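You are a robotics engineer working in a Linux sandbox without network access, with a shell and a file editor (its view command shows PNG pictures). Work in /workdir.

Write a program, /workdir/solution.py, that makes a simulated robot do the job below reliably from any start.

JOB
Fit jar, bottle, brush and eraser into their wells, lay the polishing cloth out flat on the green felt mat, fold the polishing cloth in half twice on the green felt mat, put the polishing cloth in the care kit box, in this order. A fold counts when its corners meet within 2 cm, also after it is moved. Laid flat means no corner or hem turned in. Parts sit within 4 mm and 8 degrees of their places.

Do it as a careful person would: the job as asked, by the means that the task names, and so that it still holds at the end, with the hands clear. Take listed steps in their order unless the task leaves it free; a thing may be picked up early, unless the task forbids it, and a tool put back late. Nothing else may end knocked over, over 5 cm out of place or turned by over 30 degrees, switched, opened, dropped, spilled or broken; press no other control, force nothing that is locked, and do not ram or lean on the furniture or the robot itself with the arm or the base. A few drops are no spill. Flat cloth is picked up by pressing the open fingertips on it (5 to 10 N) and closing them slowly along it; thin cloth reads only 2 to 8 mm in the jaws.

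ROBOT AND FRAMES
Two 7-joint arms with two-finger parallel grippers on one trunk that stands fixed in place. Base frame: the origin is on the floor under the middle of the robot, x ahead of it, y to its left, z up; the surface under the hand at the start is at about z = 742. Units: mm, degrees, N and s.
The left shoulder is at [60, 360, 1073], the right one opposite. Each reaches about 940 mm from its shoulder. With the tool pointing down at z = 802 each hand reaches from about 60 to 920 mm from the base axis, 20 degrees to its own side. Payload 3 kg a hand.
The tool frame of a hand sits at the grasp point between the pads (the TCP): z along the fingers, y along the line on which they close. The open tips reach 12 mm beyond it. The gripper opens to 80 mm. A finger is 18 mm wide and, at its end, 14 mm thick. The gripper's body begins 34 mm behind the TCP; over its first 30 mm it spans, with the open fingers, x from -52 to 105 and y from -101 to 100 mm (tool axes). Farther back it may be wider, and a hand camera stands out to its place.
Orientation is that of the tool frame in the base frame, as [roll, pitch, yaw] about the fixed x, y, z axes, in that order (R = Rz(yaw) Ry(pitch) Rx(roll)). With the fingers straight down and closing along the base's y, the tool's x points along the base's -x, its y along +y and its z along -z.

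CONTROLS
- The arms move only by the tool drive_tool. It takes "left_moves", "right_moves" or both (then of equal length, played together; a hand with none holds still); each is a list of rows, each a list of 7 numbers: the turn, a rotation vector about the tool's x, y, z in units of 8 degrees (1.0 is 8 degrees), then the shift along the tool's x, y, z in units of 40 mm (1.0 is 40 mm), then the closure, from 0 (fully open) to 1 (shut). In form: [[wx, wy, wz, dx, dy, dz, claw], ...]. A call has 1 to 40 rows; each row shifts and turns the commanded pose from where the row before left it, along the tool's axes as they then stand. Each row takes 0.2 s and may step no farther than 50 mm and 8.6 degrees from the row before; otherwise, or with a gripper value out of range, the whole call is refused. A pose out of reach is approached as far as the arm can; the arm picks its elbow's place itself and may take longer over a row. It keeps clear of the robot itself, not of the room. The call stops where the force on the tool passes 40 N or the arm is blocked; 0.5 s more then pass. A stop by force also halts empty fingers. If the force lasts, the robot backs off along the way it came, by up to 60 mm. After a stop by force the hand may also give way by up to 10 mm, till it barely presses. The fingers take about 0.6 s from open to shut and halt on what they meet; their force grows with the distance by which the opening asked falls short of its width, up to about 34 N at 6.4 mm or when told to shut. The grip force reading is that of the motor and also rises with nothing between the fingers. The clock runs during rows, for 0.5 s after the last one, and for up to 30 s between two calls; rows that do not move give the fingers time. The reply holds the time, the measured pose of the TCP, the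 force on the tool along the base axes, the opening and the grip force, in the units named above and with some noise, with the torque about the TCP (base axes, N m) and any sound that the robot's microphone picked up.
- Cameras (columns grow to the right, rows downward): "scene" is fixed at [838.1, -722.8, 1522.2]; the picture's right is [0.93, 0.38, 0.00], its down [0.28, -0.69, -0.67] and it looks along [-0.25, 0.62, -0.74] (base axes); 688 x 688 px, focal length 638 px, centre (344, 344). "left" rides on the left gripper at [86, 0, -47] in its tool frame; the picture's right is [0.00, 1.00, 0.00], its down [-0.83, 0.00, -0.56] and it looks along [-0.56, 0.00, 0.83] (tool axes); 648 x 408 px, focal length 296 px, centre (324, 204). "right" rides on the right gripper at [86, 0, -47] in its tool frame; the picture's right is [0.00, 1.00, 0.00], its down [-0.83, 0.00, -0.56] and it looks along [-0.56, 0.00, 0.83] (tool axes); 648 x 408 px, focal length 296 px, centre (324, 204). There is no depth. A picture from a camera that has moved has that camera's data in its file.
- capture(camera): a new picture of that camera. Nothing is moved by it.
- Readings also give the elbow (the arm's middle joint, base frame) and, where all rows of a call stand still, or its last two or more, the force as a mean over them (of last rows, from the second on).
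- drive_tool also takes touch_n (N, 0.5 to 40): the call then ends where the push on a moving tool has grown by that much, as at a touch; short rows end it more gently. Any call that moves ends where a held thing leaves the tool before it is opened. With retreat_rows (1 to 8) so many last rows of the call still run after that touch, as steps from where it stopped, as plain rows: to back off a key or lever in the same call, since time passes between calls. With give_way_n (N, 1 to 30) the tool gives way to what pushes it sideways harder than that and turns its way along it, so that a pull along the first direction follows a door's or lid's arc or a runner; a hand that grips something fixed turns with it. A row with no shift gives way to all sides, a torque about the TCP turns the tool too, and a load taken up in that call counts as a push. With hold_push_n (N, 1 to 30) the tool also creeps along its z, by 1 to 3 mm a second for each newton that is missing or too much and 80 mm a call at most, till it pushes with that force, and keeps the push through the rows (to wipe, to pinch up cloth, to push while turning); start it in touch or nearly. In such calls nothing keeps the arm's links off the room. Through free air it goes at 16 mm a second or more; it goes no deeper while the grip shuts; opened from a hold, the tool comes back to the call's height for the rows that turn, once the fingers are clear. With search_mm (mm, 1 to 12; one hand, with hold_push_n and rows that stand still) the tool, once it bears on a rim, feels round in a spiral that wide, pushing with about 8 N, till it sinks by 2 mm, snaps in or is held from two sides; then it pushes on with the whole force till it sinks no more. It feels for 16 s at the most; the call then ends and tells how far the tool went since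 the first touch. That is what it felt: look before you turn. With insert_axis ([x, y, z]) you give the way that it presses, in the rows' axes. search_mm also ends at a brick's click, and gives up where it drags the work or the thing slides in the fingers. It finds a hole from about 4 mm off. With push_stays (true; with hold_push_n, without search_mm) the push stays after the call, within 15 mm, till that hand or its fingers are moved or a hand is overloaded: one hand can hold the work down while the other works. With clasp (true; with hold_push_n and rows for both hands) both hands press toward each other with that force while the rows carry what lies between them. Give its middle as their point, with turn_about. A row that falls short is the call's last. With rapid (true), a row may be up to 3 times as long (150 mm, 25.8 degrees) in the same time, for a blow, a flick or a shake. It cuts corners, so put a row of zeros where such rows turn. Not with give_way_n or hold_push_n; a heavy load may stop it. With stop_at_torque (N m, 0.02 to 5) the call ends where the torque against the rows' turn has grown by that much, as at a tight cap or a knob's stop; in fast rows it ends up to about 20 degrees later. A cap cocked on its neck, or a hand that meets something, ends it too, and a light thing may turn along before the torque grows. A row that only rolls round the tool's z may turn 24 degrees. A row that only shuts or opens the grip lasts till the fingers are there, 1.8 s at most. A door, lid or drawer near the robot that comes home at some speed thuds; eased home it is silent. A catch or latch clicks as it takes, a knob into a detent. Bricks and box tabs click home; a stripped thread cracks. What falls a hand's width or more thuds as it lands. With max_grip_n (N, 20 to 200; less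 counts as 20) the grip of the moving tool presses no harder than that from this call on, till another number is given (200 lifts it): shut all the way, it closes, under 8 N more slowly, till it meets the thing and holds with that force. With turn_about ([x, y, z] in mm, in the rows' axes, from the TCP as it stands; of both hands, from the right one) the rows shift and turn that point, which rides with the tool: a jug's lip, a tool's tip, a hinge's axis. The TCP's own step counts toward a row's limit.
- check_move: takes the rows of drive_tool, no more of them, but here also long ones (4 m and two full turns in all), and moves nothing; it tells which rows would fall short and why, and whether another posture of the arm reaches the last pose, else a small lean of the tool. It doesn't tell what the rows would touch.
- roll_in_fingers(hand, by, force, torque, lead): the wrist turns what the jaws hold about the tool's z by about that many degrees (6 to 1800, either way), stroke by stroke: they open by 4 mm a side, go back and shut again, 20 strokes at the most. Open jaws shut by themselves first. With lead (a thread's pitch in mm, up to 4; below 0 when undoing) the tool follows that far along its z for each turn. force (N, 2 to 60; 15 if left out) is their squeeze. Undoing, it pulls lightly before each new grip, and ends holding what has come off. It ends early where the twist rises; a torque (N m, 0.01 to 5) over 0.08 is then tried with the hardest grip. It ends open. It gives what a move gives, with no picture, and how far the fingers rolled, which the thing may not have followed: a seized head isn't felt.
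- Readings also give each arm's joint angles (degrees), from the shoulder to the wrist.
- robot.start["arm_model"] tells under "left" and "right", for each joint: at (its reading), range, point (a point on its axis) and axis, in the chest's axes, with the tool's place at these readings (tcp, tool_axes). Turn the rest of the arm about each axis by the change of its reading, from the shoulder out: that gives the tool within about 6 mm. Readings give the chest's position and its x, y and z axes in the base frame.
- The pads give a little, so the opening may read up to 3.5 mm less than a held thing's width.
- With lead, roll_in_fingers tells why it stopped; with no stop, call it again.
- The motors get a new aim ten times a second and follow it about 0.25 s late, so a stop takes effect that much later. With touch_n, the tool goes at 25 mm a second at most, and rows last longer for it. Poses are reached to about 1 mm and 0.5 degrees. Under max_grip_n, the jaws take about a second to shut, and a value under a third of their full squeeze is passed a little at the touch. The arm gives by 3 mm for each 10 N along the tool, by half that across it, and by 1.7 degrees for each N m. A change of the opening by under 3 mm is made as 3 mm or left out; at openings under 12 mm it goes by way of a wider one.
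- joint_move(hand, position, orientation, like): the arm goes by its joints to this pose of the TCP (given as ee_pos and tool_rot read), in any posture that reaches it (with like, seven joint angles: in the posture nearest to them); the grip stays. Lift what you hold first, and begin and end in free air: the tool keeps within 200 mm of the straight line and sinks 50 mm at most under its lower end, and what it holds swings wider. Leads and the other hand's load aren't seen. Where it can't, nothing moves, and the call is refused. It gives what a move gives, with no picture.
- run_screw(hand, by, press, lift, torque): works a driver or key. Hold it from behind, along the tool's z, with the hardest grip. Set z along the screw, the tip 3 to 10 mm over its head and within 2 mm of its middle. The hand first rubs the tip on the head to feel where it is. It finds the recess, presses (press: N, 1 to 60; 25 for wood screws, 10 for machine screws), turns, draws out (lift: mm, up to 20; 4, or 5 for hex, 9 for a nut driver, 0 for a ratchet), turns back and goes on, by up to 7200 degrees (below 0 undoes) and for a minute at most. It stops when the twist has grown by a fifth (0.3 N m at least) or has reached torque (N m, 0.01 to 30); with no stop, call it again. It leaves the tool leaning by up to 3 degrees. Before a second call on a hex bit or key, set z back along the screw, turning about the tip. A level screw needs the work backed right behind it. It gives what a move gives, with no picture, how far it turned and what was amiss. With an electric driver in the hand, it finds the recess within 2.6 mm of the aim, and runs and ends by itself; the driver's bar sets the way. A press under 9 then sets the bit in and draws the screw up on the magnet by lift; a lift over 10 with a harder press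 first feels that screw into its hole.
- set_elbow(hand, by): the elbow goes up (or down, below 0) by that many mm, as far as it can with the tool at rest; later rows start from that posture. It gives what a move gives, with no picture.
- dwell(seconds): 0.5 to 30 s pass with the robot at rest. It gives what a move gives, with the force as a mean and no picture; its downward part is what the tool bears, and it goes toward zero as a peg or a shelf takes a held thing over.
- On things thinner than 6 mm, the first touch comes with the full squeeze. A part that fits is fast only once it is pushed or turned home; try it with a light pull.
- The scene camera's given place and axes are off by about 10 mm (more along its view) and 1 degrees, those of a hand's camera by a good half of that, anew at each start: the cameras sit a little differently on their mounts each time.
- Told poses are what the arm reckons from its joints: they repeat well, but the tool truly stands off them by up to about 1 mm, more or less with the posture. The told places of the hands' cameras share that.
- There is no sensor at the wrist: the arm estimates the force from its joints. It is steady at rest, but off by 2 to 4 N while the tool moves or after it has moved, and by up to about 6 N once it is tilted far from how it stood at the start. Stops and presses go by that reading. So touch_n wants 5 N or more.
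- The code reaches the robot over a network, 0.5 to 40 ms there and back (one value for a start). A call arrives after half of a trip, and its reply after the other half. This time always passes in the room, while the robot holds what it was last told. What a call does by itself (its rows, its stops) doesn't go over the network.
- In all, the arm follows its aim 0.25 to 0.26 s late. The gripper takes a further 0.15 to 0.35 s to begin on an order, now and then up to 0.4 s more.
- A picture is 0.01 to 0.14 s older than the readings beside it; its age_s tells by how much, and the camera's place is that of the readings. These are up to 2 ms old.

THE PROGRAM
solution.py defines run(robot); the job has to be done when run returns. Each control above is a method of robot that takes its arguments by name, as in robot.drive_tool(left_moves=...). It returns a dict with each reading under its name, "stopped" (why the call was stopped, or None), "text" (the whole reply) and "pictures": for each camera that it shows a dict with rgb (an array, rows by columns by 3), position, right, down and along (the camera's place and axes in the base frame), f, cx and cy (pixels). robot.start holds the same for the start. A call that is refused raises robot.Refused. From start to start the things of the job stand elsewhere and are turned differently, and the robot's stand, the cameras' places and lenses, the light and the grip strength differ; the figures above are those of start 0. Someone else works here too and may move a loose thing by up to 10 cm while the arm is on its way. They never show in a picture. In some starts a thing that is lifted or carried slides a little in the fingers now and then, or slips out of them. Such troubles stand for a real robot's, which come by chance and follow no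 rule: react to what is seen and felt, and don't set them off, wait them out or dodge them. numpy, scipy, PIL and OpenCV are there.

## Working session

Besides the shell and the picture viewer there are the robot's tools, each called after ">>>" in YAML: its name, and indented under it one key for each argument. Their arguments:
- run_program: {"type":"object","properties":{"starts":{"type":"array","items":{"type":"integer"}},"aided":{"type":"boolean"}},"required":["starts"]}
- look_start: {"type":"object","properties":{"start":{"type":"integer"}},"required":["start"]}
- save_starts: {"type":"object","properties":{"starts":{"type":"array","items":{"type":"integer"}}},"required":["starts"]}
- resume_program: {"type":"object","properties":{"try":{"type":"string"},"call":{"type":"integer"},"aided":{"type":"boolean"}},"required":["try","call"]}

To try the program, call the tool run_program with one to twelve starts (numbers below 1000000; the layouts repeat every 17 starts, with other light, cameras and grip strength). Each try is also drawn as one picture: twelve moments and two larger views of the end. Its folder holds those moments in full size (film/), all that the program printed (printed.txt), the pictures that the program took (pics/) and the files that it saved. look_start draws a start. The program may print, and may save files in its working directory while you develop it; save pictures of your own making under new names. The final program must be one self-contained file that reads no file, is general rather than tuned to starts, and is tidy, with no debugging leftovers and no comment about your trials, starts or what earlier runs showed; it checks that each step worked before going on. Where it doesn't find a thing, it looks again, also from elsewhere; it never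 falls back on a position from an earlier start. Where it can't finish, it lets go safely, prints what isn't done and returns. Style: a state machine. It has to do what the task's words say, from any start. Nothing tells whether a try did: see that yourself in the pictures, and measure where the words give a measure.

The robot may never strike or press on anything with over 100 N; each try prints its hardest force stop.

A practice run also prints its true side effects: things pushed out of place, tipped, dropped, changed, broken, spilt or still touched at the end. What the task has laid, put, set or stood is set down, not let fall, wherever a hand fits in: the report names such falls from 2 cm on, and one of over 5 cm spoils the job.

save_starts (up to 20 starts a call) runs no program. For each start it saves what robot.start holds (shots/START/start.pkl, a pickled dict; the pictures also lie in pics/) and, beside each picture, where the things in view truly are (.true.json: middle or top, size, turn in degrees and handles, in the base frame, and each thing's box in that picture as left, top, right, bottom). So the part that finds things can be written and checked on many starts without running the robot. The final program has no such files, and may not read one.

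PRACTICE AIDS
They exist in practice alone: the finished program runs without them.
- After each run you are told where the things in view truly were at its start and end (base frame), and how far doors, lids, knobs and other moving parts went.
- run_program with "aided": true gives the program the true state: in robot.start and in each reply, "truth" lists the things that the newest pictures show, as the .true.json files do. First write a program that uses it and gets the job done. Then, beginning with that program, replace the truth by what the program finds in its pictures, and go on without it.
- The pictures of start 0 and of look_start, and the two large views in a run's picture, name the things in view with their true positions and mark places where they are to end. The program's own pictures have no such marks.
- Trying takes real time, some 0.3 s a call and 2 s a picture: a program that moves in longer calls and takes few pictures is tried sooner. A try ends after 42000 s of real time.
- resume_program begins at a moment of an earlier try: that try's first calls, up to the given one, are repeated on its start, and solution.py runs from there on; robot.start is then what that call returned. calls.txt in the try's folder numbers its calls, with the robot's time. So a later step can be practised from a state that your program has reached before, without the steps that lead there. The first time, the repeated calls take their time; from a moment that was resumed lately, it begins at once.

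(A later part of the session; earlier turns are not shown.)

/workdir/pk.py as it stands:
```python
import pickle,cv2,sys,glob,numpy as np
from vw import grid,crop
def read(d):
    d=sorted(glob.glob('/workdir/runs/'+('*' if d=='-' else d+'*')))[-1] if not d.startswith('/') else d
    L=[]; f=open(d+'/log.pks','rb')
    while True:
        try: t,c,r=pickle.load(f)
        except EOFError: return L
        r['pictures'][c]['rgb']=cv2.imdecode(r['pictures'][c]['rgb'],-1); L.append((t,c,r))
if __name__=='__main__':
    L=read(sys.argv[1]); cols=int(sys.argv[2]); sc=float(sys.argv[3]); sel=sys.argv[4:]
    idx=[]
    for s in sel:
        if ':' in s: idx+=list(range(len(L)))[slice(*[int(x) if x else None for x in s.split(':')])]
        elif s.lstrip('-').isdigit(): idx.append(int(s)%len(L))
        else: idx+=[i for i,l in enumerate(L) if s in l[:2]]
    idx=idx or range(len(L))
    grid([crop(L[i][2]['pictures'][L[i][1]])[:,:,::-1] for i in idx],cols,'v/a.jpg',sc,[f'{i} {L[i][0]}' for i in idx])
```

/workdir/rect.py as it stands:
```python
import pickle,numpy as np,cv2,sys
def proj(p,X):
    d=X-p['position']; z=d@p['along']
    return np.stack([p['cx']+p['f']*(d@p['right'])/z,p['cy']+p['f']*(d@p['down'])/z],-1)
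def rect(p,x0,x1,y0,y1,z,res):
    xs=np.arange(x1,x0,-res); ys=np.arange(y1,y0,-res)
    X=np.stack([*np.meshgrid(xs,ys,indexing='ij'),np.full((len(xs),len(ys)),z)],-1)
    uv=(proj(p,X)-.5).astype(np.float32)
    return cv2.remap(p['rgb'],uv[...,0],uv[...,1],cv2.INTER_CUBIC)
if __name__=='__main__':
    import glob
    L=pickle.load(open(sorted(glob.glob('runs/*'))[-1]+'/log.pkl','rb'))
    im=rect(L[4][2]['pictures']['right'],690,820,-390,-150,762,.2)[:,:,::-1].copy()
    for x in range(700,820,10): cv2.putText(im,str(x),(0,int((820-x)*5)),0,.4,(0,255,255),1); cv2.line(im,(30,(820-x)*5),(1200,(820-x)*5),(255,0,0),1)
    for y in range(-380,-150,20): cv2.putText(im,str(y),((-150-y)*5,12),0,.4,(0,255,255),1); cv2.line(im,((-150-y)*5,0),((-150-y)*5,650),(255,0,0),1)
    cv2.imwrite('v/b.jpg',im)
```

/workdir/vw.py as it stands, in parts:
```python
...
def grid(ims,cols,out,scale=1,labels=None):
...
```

View /workdir/v/a.jpg

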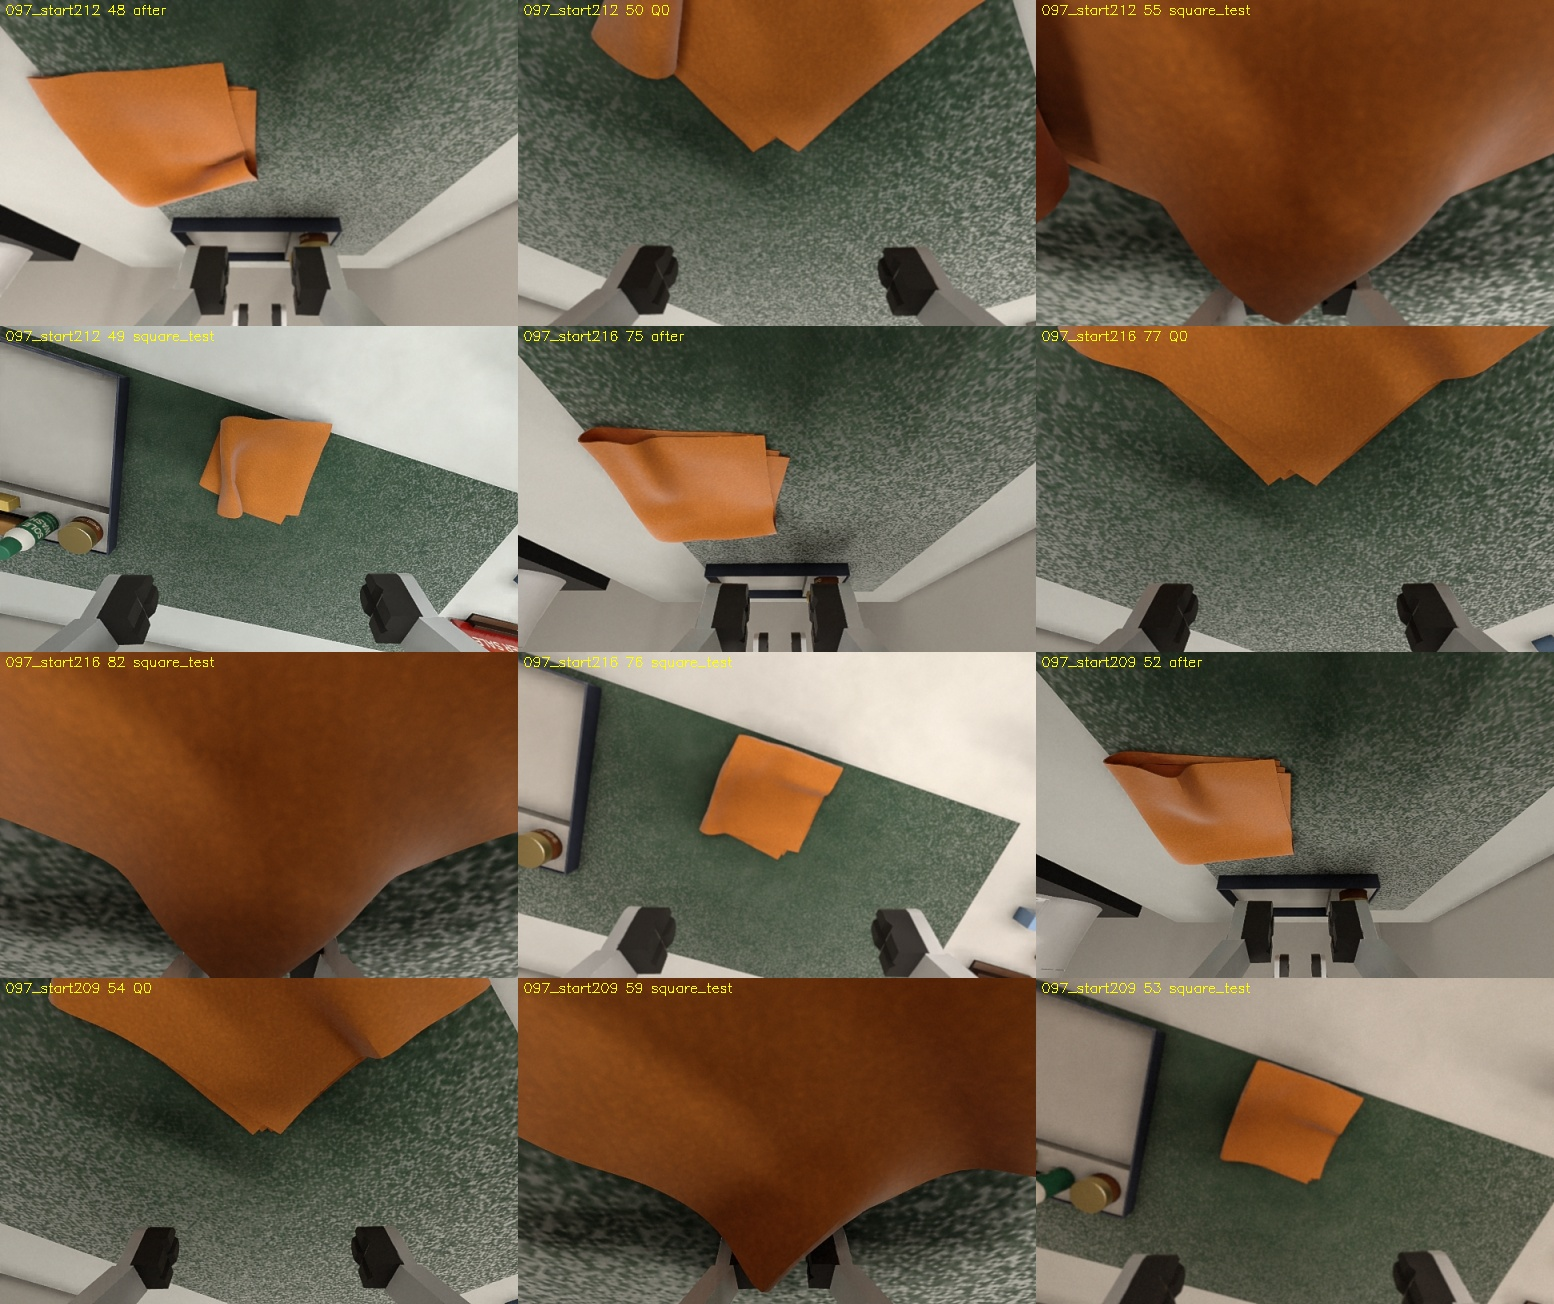

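```bash
cd /workdir; python3 - <<'EOF'
from pk import read
from vw import grid
L=read('098_start127'); idx=[i for i,l in enumerate(L) if l[0] in('study_cloth','free_corner')][:12]
grid([L[i][2]['pictures'][L[i][1]]['rgb'][:,:,::-1] for i in idx],4,'v/a.jpg',0.58,[f'{i} {L[i][0]} {L[i][1]}' for i in idx])
EOF
awk '/== free_corner/{c++} c==1' runs/098_start127/trace.txt | grep "truth pol" | head -4; grep "truth pol" runs/098_start127/trace.txt | head -8
```

```text
     truth polishing cloth [[554, 315, 743], [598, 50, 802], [807, -5, 743], [851, 300, 743]] 0.88 835.0
     truth polishing cloth [[554, 316, 743], [638, 76, 747], [808, -5, 743], [851, 300, 743]] 0.85 776.0
     truth polishing cloth [[594, 290, 744], [616, 22, 743], [813, -76, 743], [885, 226, 743]] 0.94 778.0
     truth polishing cloth [[588, 419, 744], [608, 139, 743], [876, 108, 743], [884, 417, 743]] 0.99 755.0
     truth polish brush [580, 39, 760]
     truth polishing cloth [[663, 399, 744], [617, 274, 743], [902, 307, 743], [945, 411, 750]] 0.39 774.0
     truth polish brush [824, -327, 797]
     truth polish brush [822, -328, 768]
     truth polishing cloth [[632, 131, 744], [617, 37, 743], [840, -94, 743], [919, 71, 743]] 0.64 771.0
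     truth polishing cloth [[590, 410, 744], [621, 125, 743], [875, 111, 743], [881, 417, 743]] 0.95 758.0
     truth polishing cloth [[604, 358, 744], [610, 98, 744], [869, 33, 743], [895, 335, 743]] 0.99 753.0
     truth polishing cloth [[554, 315, 743], [598, 50, 802], [807, -5, 743], [851, 300, 743]] 0.88 835.0
```

View /workdir/v/a.jpg

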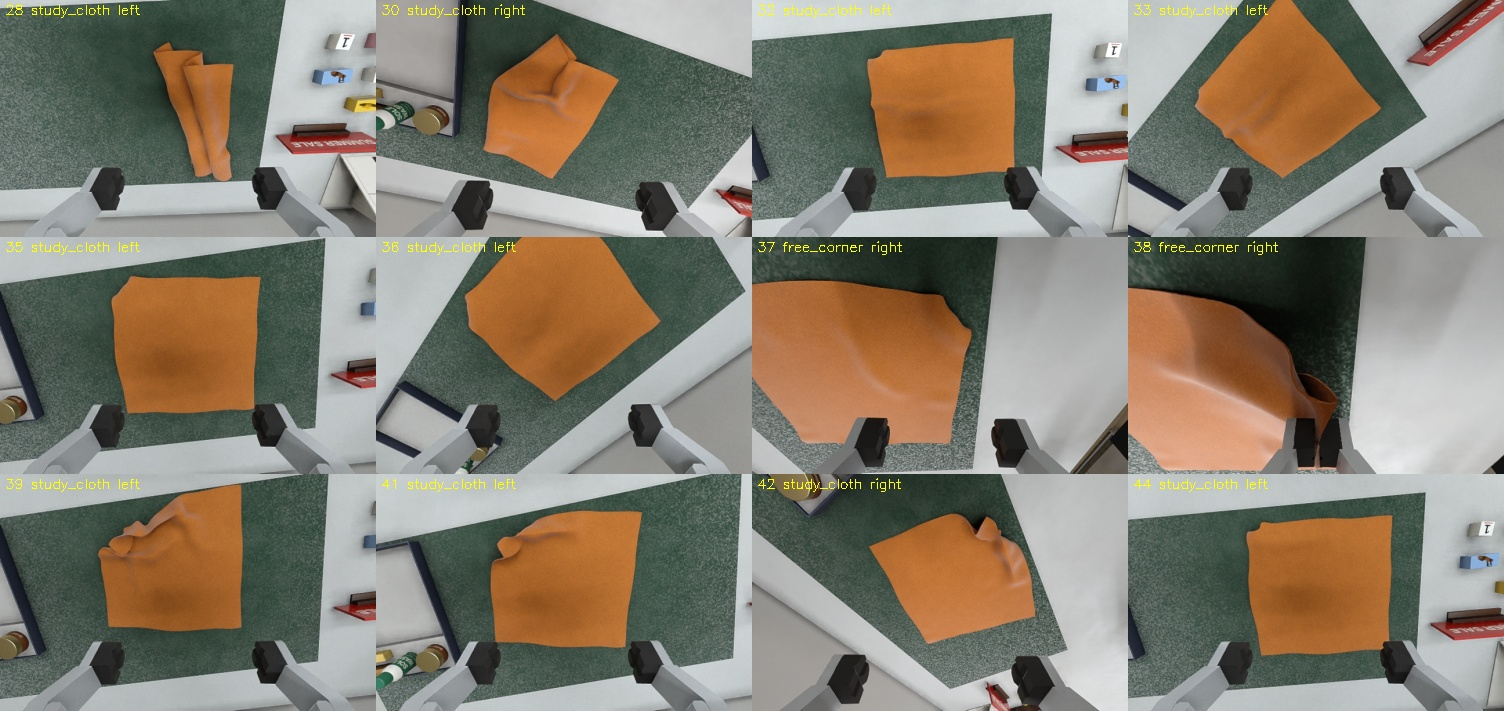

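```bash
cd /workdir; sed -n '/^class View/,/^def /p' m_vision.py | head -70; sed -n '/^class Workplace/,/^class PartStates/p' m_job.py | head -120; grep -n "^class\|^def \|    def " m_job.py m_plan.py
```

```text
class View:
    """One picture of a hand camera, with the tool's frame and opening at that moment."""

    def __init__(self, camera, picture, tool, opening):
        self.camera, self.tool = camera, tool
        self.screens = list(tool(finger_points(opening)).reshape(2, -1, 3))
        self.rgb = picture["rgb"]
        self.told = Frame(picture["position"], np.array([picture[k] for k in ("right", "down", "along")]).T)
        self.focal, self.centre = picture["f"], vec(picture["cx"] - 0.5, picture["cy"] - 0.5)

    @property
    def frame(self):
        return self.told @ self.camera.mount

    def project(self, points, frame=None):
        local = (frame or self.frame).inverse()(points)
        return local[..., :2] / np.maximum(local[..., 2:], 1.0) * self.focal + self.centre

    def ground(self, pixels, z):
        """Where the rays through pixels meet the level z."""
        rays = np.insert((pixels - self.centre) / self.focal, 2, 1.0, axis=-1) @ self.frame.axes.T
        return self.frame.origin + rays * (z - self.frame.origin[2]) / np.minimum(rays[..., 2:], -0.05)

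    @cached_property
    def colours(self):
        return cv2.GaussianBlur((self.rgb / self.camera.white).astype(np.float32), (0, 0), 0.7)

    @cached_property
    def classes(self):
        hue, saturation, value = cv2.split(cv2.cvtColor(cv2.GaussianBlur(self.colours, (0, 0), 1.0), cv2.COLOR_RGB2HSV))
        strong = (saturation > 0.27) & (value > 0.1)
        return (ORANGE * (strong & (hue < 36)) + YELLOW * (strong & (hue > 35) & (hue < 75))
                + GREEN * (strong & (hue > 146) & (hue < 175)) + PALE * ((saturation < 0.15) & (value > 0.5))
                + GLARE * ((value > 1.2) | (self.rgb.max(axis=2) > 250)) + DARK * (value < 0.3)
                + FELT * ((hue > 75) & (hue < 175) & (value < 0.72) & (saturation > 0.03)))

    def behind(self, *screens):
        """The same picture, less what further convex bodies (given by their points) hide."""
        view = copy(self)
        view.screens = self.screens + list(screens)
        return view

    @property
    def clear(self):
        """The part of the picture that the fingers and other screens leave free."""
        mask = np.ones(self.rgb.shape[:2], np.uint8)
        for screen in self.screens:
            if self.frame.inverse()(screen)[:, 2].min() > 5:
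                cv2.fillConvexPoly(mask, cv2.convexHull(self.project(screen).astype(np.int32)), 0)
        return cv2.erode(mask, np.ones((9, 9)), borderValue=0) > 0

    def lookup(self, image, pixels):
        column = np.clip(pixels[..., 0] + 0.5, 0, image.shape[1] - 1).astype(int)
        row = np.clip(pixels[..., 1] + 0.5, 0, image.shape[0] - 1).astype(int)
        return image[row, column]


# ---------------------------------------------------------------------------
# Finding things by their colours
# ---------------------------------------------------------------------------


@dataclass
class Probes:
    """Points in a thing's frame that should (or, around it, should not) show some colour classes."""
    points: np.ndarray
    classes: np.ndarray
    inside: np.ndarray
    normals: np.ndarray = None

class Workplace:
    """The robot with what it knows about the table."""

    def __init__(self, robot):
        self.robot = robot
        self.arms = Arms(robot)
        self.cameras = {hand: Camera() for hand in HANDS}
        self.mat = self.box = None
        self.places = {}
        self.hints = {}
        self.seated = []

    def view(self, hand, picture):
        return View(self.cameras[hand], picture, Frame.of_tool(self.arms.pose(hand)), self.arms.opening(hand))

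    def look(self, hand):
        return self.view(hand, self.robot.capture(camera=hand)["pictures"][hand])

    def bring(self, hand, pose, gap=FULL_OPENING, height=TRAVEL_Z):
        """Moves one empty hand to pose, with the other one out of its way."""
        other = OTHER[hand]
        if np.linalg.norm(self.arms.aim[other][:3] - PARK[other][:3]) > 10:
            self.arms.travel({other: PARK[other]}, {other: FULL_OPENING})
        self.arms.travel({hand: pose}, {hand: gap}, height)

    def look_at(self, target, height=1000, turn=0, pitches=STEEP):
        """A picture of target by the hand nearer to it, turned so far from pointing straight at it."""
        hand = "right" if target[1] < 40 else "left"
        yaw = bearing(target[:2] - SHOULDERS[hand][:2]) / 2 + (turn if hand == "right" else -turn)
        self.bring(hand, look_pose(hand, target[:2], height, yaw, pitches))
        return self.look(hand)

    def obstacles(self, but=None):
        return box_obstacles(self.box) + [Obstacle.of_part(part, place) for part, place in self.places.items()
                                          if part != but]

    def floor(self, points):
        """The points moved down or up onto whatever level lies under them."""
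        local = self.box.inverse()(points)
        inside = np.all(np.abs(local[:, :2]) < np.array(BOX_SIZE) / 2, axis=1)
        level = np.where(local[:, 0] > TRAY_CENTRE[0] + TRAY_SIZE[0] / 2, INSERT_TOP, TRAY_FLOOR)
        return np.c_[points[:, :2], np.where(inside, level, MAT_Z)]

    def spots(self, part, points):
        """Those of the points, brought onto the floor, where no other part stands."""
        spots = self.floor(points)
        for other, place in self.places.items():
            if other != part:
                spots = spots[Obstacle.of_part(other, place).beside(spots) > 4]
        return spots

    def spot_part(self, part, views, points):
        """Looks for a part standing over one of the points and notes its place. Returns whether it was found."""
        score, place = find_part(part, views, self.spots(part, points))
        if score < 0.35:
            return False
        model = fit_part(part, views, place, (5, 5, 0), 8 * UP)
        if score > SURE or model.support > 0.7:
            self.places[part] = model.place
        return part in self.places

    def doubt(self, part):
        """Forgets a part's place, but for where to look first."""
        self.hints[part] = self.places.pop(part)(part.middle)

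    def unscreened(self, view):
        return view.behind(*[place(corners(part)) for part, place in self.places.items()])

    def check_box(self, view):
        """Fits the box anew, after a search if it is not where it was."""
        view = self.unscreened(view)
        for start in (lambda: self.box, lambda: find_box([view], self.mat)[1]):
            model = Model(start() or self.box, box_outline(self.seated), (5, 5, 0, 0, 0, 1), darker_inside=True)
            fit([model], [view], (5, 2, 1))
            if model.support > 0.8:
                self.box = model.place
                self.places.update({part: part.seat(self.box) for part in self.seated})
                return

    def sits_in_well(self, part, views):
        seat = part.seat(self.box)
        model = Model(seat, part_outline(part, INSERT_TOP - WELL_FLOOR), (1, 1, 6, 0, 0, 0))
        views = [view.behind(*[place(corners(other)) for other, place in self.places.items() if other != part])
                 for view in views]
        fit([model], views, (5, 2, 1))
        coloured = part_probes(part).agreement(views, seat.origin[None], seat.axes)[0] > 0.1
        return coloured and model.support > 0.65 and np.abs(model.place.origin - seat.origin).max() < 3

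    def check_seat(self, part, views):
        """Notes the part as seated if the pictures show it down in its well. Returns whether they do."""
        if self.sits_in_well(part, views):
            self.hints.pop(part, None)
            self.places[part] = part.seat(self.box)
            self.seated.append(part)
        return part in self.seated


class PartStates(Workplace):
m_job.py:10:class GiveUp(Exception):
m_job.py:15:class Hold:
m_job.py:28:class Workplace:
m_job.py:31:    def __init__(self, robot):
m_job.py:40:    def view(self, hand, picture):
m_job.py:43:    def look(self, hand):
m_job.py:46:    def bring(self, hand, pose, gap=FULL_OPENING, height=TRAVEL_Z):
m_job.py:53:    def look_at(self, target, height=1000, turn=0, pitches=STEEP):
m_job.py:60:    def obstacles(self, but=None):
m_job.py:64:    def floor(self, points):
m_job.py:71:    def spots(self, part, points):
m_job.py:79:    def spot_part(self, part, views, points):
m_job.py:89:    def doubt(self, part):
m_job.py:93:    def unscreened(self, view):
m_job.py:96:    def check_box(self, view):
m_job.py:107:    def sits_in_well(self, part, views):
m_job.py:116:    def check_seat(self, part, views):
m_job.py:125:class PartStates(Workplace):
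m_job.py:131:    def part(self):
m_job.py:134:    def survey(self):
m_job.py:138:        def look_from(**targets):
m_job.py:171:    def choose_part(self):
m_job.py:178:    def search_part(self):
m_job.py:195:    def inspect_part(self):
m_job.py:207:    def free_places(self, part, near):
m_job.py:216:    def plan_transfer(self, part):
m_job.py:231:    def take_part(self):
m_job.py:261:    def still_there(self, part, view):
m_job.py:272:    def holding(self):
m_job.py:275:    def in_hand(self, view, start, slides, slack):
m_job.py:286:    def slid_grip(self, view):
m_job.py:292:    def carry_part(self):
m_job.py:303:    def insert_part(self):
m_job.py:335:    def stand_part(self):
m_job.py:340:    def let_go(self):
m_job.py:356:def part_area():
m_plan.py:6:def lattice(xs, ys, zs):
m_plan.py:16:def finger_points(gap):
m_plan.py:23:class Obstacle:
m_plan.py:31:    def of_part(part, place):
m_plan.py:40:    def beside(self, points):
m_plan.py:44:    def distance(self, points):
m_plan.py:48:def box_obstacles(box):
m_plan.py:57:def clearance(points, obstacles):
m_plan.py:61:def hand_clearance(pose, gap, obstacles):
m_plan.py:66:def open_gap(part, grip):
m_plan.py:70:def corners(part):
m_plan.py:75:def standing_grips(part, place):
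m_plan.py:82:def fallen_grips(part, place, goal):
m_plan.py:95:def laid_down(part, place):
m_plan.py:100:def reachable_pose(hand, tool):
m_plan.py:105:def ease(hand, pose, gap, obstacles, room):
m_plan.py:110:def best_release(hand, part, grip, goal, obstacles, from_yaw, may_lean=False):
m_plan.py:123:def best_transfer(hand, part, place, goal, obstacles):
m_plan.py:147:def look_pose(hand, target, height, yaw, pitches=STEEP):
m_plan.py:159:def low_route(hand, start, end, cargo, obstacles, headroom=15.0):
```

```bash
cd /workdir && ls && wc -l m_*.py && cat m_head.py m_motion.py
```

```text
__pycache__
at.py
build.py
dev.py
dev_drop.py
devjob.py
dry.py
ed.py
f1.py
fs.py
g2.py
geo.py
lib0.py
lp.py
ls
m_cloth.py
m_fabric.py
m_head.py
m_job.py
m_main.py
m_motion.py
m_plan.py
m_things.py
m_vision.py
mont.py
mp.py
ms.py
mz.py
old_cloth1.txt
old_cloth2.txt
old_cloth3.txt
old_cloth4.txt
old_cloth5.txt
old_cloth6.txt
pics
pk.py
pt.py
rect.py
rt.py
runs
s1.py
s2.py
shots
sm.py
sn.py
so.py
solution.py
sp.py
sq.py
start0
sv.py
t1.py
t10.py
t11.py
t12.py
t13.py
t14.py
t15.py
t16.py
t17.py
t2.py
t3.py
t4.py
t5.py
t6.py
t7.py
t8.py
t9.py
t_plan.py
tf.py
tl.py
tp.py
tv.py
tv2.py
tv3.py
tv4.py
tx.py
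v
v2.sh
vw.py
wb.py
x1.py
x10.py
x2.py
x3.py
x4.py
x5.py
x6.py
x7.py
x8.py
x9.py
zm.py
zs.py
zz.py
  366 m_cloth.py
   97 m_fabric.py
   14 m_head.py
  357 m_job.py
   33 m_main.py
  181 m_motion.py
  181 m_plan.py
   86 m_things.py
  415 m_vision.py
 1730 total
import math
from collections import Counter
from contextlib import suppress
from copy import copy
from dataclasses import dataclass
from functools import cache, cached_property
from itertools import product

import cv2
import numpy as np
from scipy import ndimage
from scipy.optimize import least_squares
from scipy.spatial.transform import Rotation

# ---------------------------------------------------------------------------
# Poses and motion
#
# A pose is [x, y, z, yaw, pitch, roll]. All zero angles: fingers down, closing
# along the base's y, camera on the robot's side. Pitch swings the fingertips
# away from the camera, roll swings them to the left.
# ---------------------------------------------------------------------------

HANDS = ("left", "right")
FINGERS_DOWN = np.diag([-1.0, 1.0, -1.0])
FULL_OPENING = 80.0
TIP_LENGTH = 12.0
TRAVEL_Z = 890.0
UP = np.array([0.0, 0.0, 1.0])


def vec(*values):
    return np.array(values, float)


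PARK = {"left": vec(430, 420, 1000, 0, 0, 0), "right": vec(430, -440, 1000, 0, 0, 0)}


def unit(v):
    return v / (np.linalg.norm(v, axis=-1, keepdims=True) + 1e-9)


def heading(degrees):
    return vec(math.cos(math.radians(degrees)), math.sin(math.radians(degrees)))


def bearing(v):
    return math.degrees(math.atan2(v[1], v[0]))


def wrap(degrees, period=360.0):
    return (degrees + period / 2) % period - period / 2


def turned(yaw, pitch=0.0, roll=0.0):
    return Rotation.from_euler("ZYX", [yaw, -pitch, roll], degrees=True).as_matrix()


def tool_axes(pose):
    return turned(*pose[3:]) @ FINGERS_DOWN


def pose_from(position, axes, near_yaw):
    yaw, pitch, roll = Rotation.from_matrix(axes @ FINGERS_DOWN).as_euler("ZYX", degrees=True)
    return vec(*position, near_yaw + wrap(yaw - near_yaw), -pitch, roll)


def raised(pose, by):
    return pose + vec(0, 0, by, 0, 0, 0)


def at_height(pose, z):
    return raised(pose, z - pose[2])


class Arms:
    """Drives both arms through base-frame poses and keeps their last readings."""

    def __init__(self, robot):
        self.robot = robot
        self.reading = robot.start
        self.aim = {hand: np.zeros(6) for hand in HANDS}
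        self.aim = {hand: self.pose(hand) for hand in HANDS}
        self.gap = {hand: self.opening(hand) for hand in HANDS}

    def pose(self, hand):
        axes = Rotation.from_euler("xyz", self.reading[hand + "_tool_rot"], degrees=True).as_matrix()
        return pose_from(self.reading[hand + "_ee_pos"], axes, self.aim[hand][3])

    def opening(self, hand):
        return self.reading[hand + "_opening"]

    def force(self, hand):
        return np.array(self.reading[hand + "_force"], float)

    def rows(self, start, poses, gaps):
        rows = []
        for pose, gap in zip(poses, gaps):
            axes = tool_axes(start)
            turn = Rotation.from_matrix(axes.T @ tool_axes(pose)).as_rotvec(degrees=True) / 8
            shift = axes.T @ (pose[:3] - start[:3]) / 40
            rows.append([*turn.tolist(), *shift.tolist(), float(np.clip(1 - gap / FULL_OPENING, 0, 1))])
            start = pose
        return rows

    def play(self, paths, gaps=None, **options):
        """Runs one pose a row for each hand in paths. Returns why it stopped, or None."""
        count = len(next(iter(paths.values())))
        gaps = {hand: np.broadcast_to((gaps or {}).get(hand, self.gap[hand]), count) for hand in paths}
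        for first in range(0, count, 40):
            part = slice(first, first + 40)
            moves = {hand + "_moves": self.rows(self.aim[hand], paths[hand][part], gaps[hand][part])
                     for hand in paths}
            self.reading = self.robot.drive_tool(**moves, **options)
            stopped = self.reading["stopped"] or ("out of reach" in self.reading["text"] and "out of reach")
            for hand in paths:
                self.aim[hand] = np.array(paths[hand][part][-1], float)
                self.gap[hand] = float(gaps[hand][part][-1])
                if stopped or "hold_push_n" in options:
                    self.aim[hand] = self.pose(hand)
                    self.aim[hand][2] -= 0.3 * max(0.0, self.force(hand)[2])
            if stopped:
                return stopped
        return None

    def move(self, routes, step=45.0, turn=8.0, rest=1, gaps=None, **options):
        """Moves hands along straight legs, in step with each other; routes holds each hand's waypoints."""
        routes = {hand: np.vstack([self.aim[hand], route]) for hand, route in routes.items()}
        paths = {hand: [] for hand in routes}
        for leg in range(len(next(iter(routes.values()))) - 1):
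            changes = [route[leg + 1] - route[leg] for route in routes.values()]
            count = max(max(np.linalg.norm(c[:3]) / step, np.linalg.norm(c[3:]) / turn) for c in changes)
            count = math.ceil(count - 1e-6)
            for hand, route in routes.items():
                paths[hand] += list(np.linspace(route[leg], route[leg + 1], count + 1)[1:])
        for hand, path in paths.items():
            path += [routes[hand][-1]] * (rest if path else max(rest, 1))
        return self.play(paths, gaps, **options)

    def go(self, hand, *waypoints, gap=None, **options):
        return self.move({hand: waypoints}, gaps=None if gap is None else {hand: gap}, **options)

    def travel(self, targets, gaps=None, height=TRAVEL_Z):
        """Brings empty hands to their targets: up, across and down."""
        self.move({hand: [at_height(self.aim[hand], max(self.aim[hand][2], height))] for hand in targets}, step=35)
        for hand in targets:
            self.aim[hand] = self.pose(hand)
        above = {hand: [at_height(pose, max(pose[2], height))] for hand, pose in targets.items()}
        if self.move(above, gaps=gaps) and self.move(above, gaps=gaps):
            for hand, (pose,) in above.items():
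                if np.linalg.norm(self.pose(hand) - pose) > 25:
                    self.unwind(hand)
            self.move(above, gaps=gaps)
        if any(pose[2] < height for pose in targets.values()):
            self.move({hand: [pose] for hand, pose in targets.items()}, step=35)

    def unwind(self, hand):
        """Takes an arm that has run into its joints' ends back to the posture it began in."""
        self.go(hand, at_height(self.aim[hand], PARK[hand][2]))
        self.reading = self.robot.joint_move(hand=hand, position=PARK[hand][:3].tolist(), orientation=[180, 0, 180],
                                             like=self.robot.start[hand + "_joint angles"])
        self.aim[hand] = PARK[hand].copy()

    def set_gap(self, gaps, rows=1, **options):
        """Opens or shuts fingers evenly over so many rows, with the tools at rest."""
        ramps = {hand: np.linspace(min(self.opening(hand), FULL_OPENING), gap, rows + 1)[1:]
                 for hand, gap in gaps.items()}
        return self.play({hand: [self.aim[hand]] * rows for hand in gaps}, ramps, **options)

    def home_in(self, hand, pose, point=(0, 0, 0), tolerance=0.4, tries=5):
        """Corrects the aim until a point (tool frame) of the measured pose is over its place at pose."""
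        wanted = pose[:3] + tool_axes(pose) @ point
        for _ in range(tries):
            now = self.pose(hand)
            miss = vec(*(wanted - now[:3] - tool_axes(now) @ point), *(pose[3:] - now[3:]))
            if np.linalg.norm(miss[:2]) < tolerance and abs(miss[3]) < 0.4:
                break
            self.go(hand, self.aim[hand] + miss * vec(0.8, 0.8, 0.5, 0.8, 0.3, 0.3), rest=1)
        return np.linalg.norm(miss[:2])


SHOULDERS = {"left": vec(60, 360, 1073), "right": vec(60, -360, 1073)}
WRIST_REACH = 706.0
YAW_RANGE = {"left": (-195.0, 105.0), "right": (-105.0, 195.0)}


def reach_margin(hand, pose):
    """How far (mm) the wrist is from full stretch; negative too where the last joint runs out."""
    along = tool_axes(pose)[:, 2]
    outward = pose[:3] - 207 * along - SHOULDERS[hand]
    wrist = outward - 88 * unit(outward - along * (outward @ along))
    low, high = YAW_RANGE[hand]
    twist = pose[3] - bearing(outward)
    return min(WRIST_REACH - np.linalg.norm(wrist), 2 * (twist - low), 2 * (high - twist))
```

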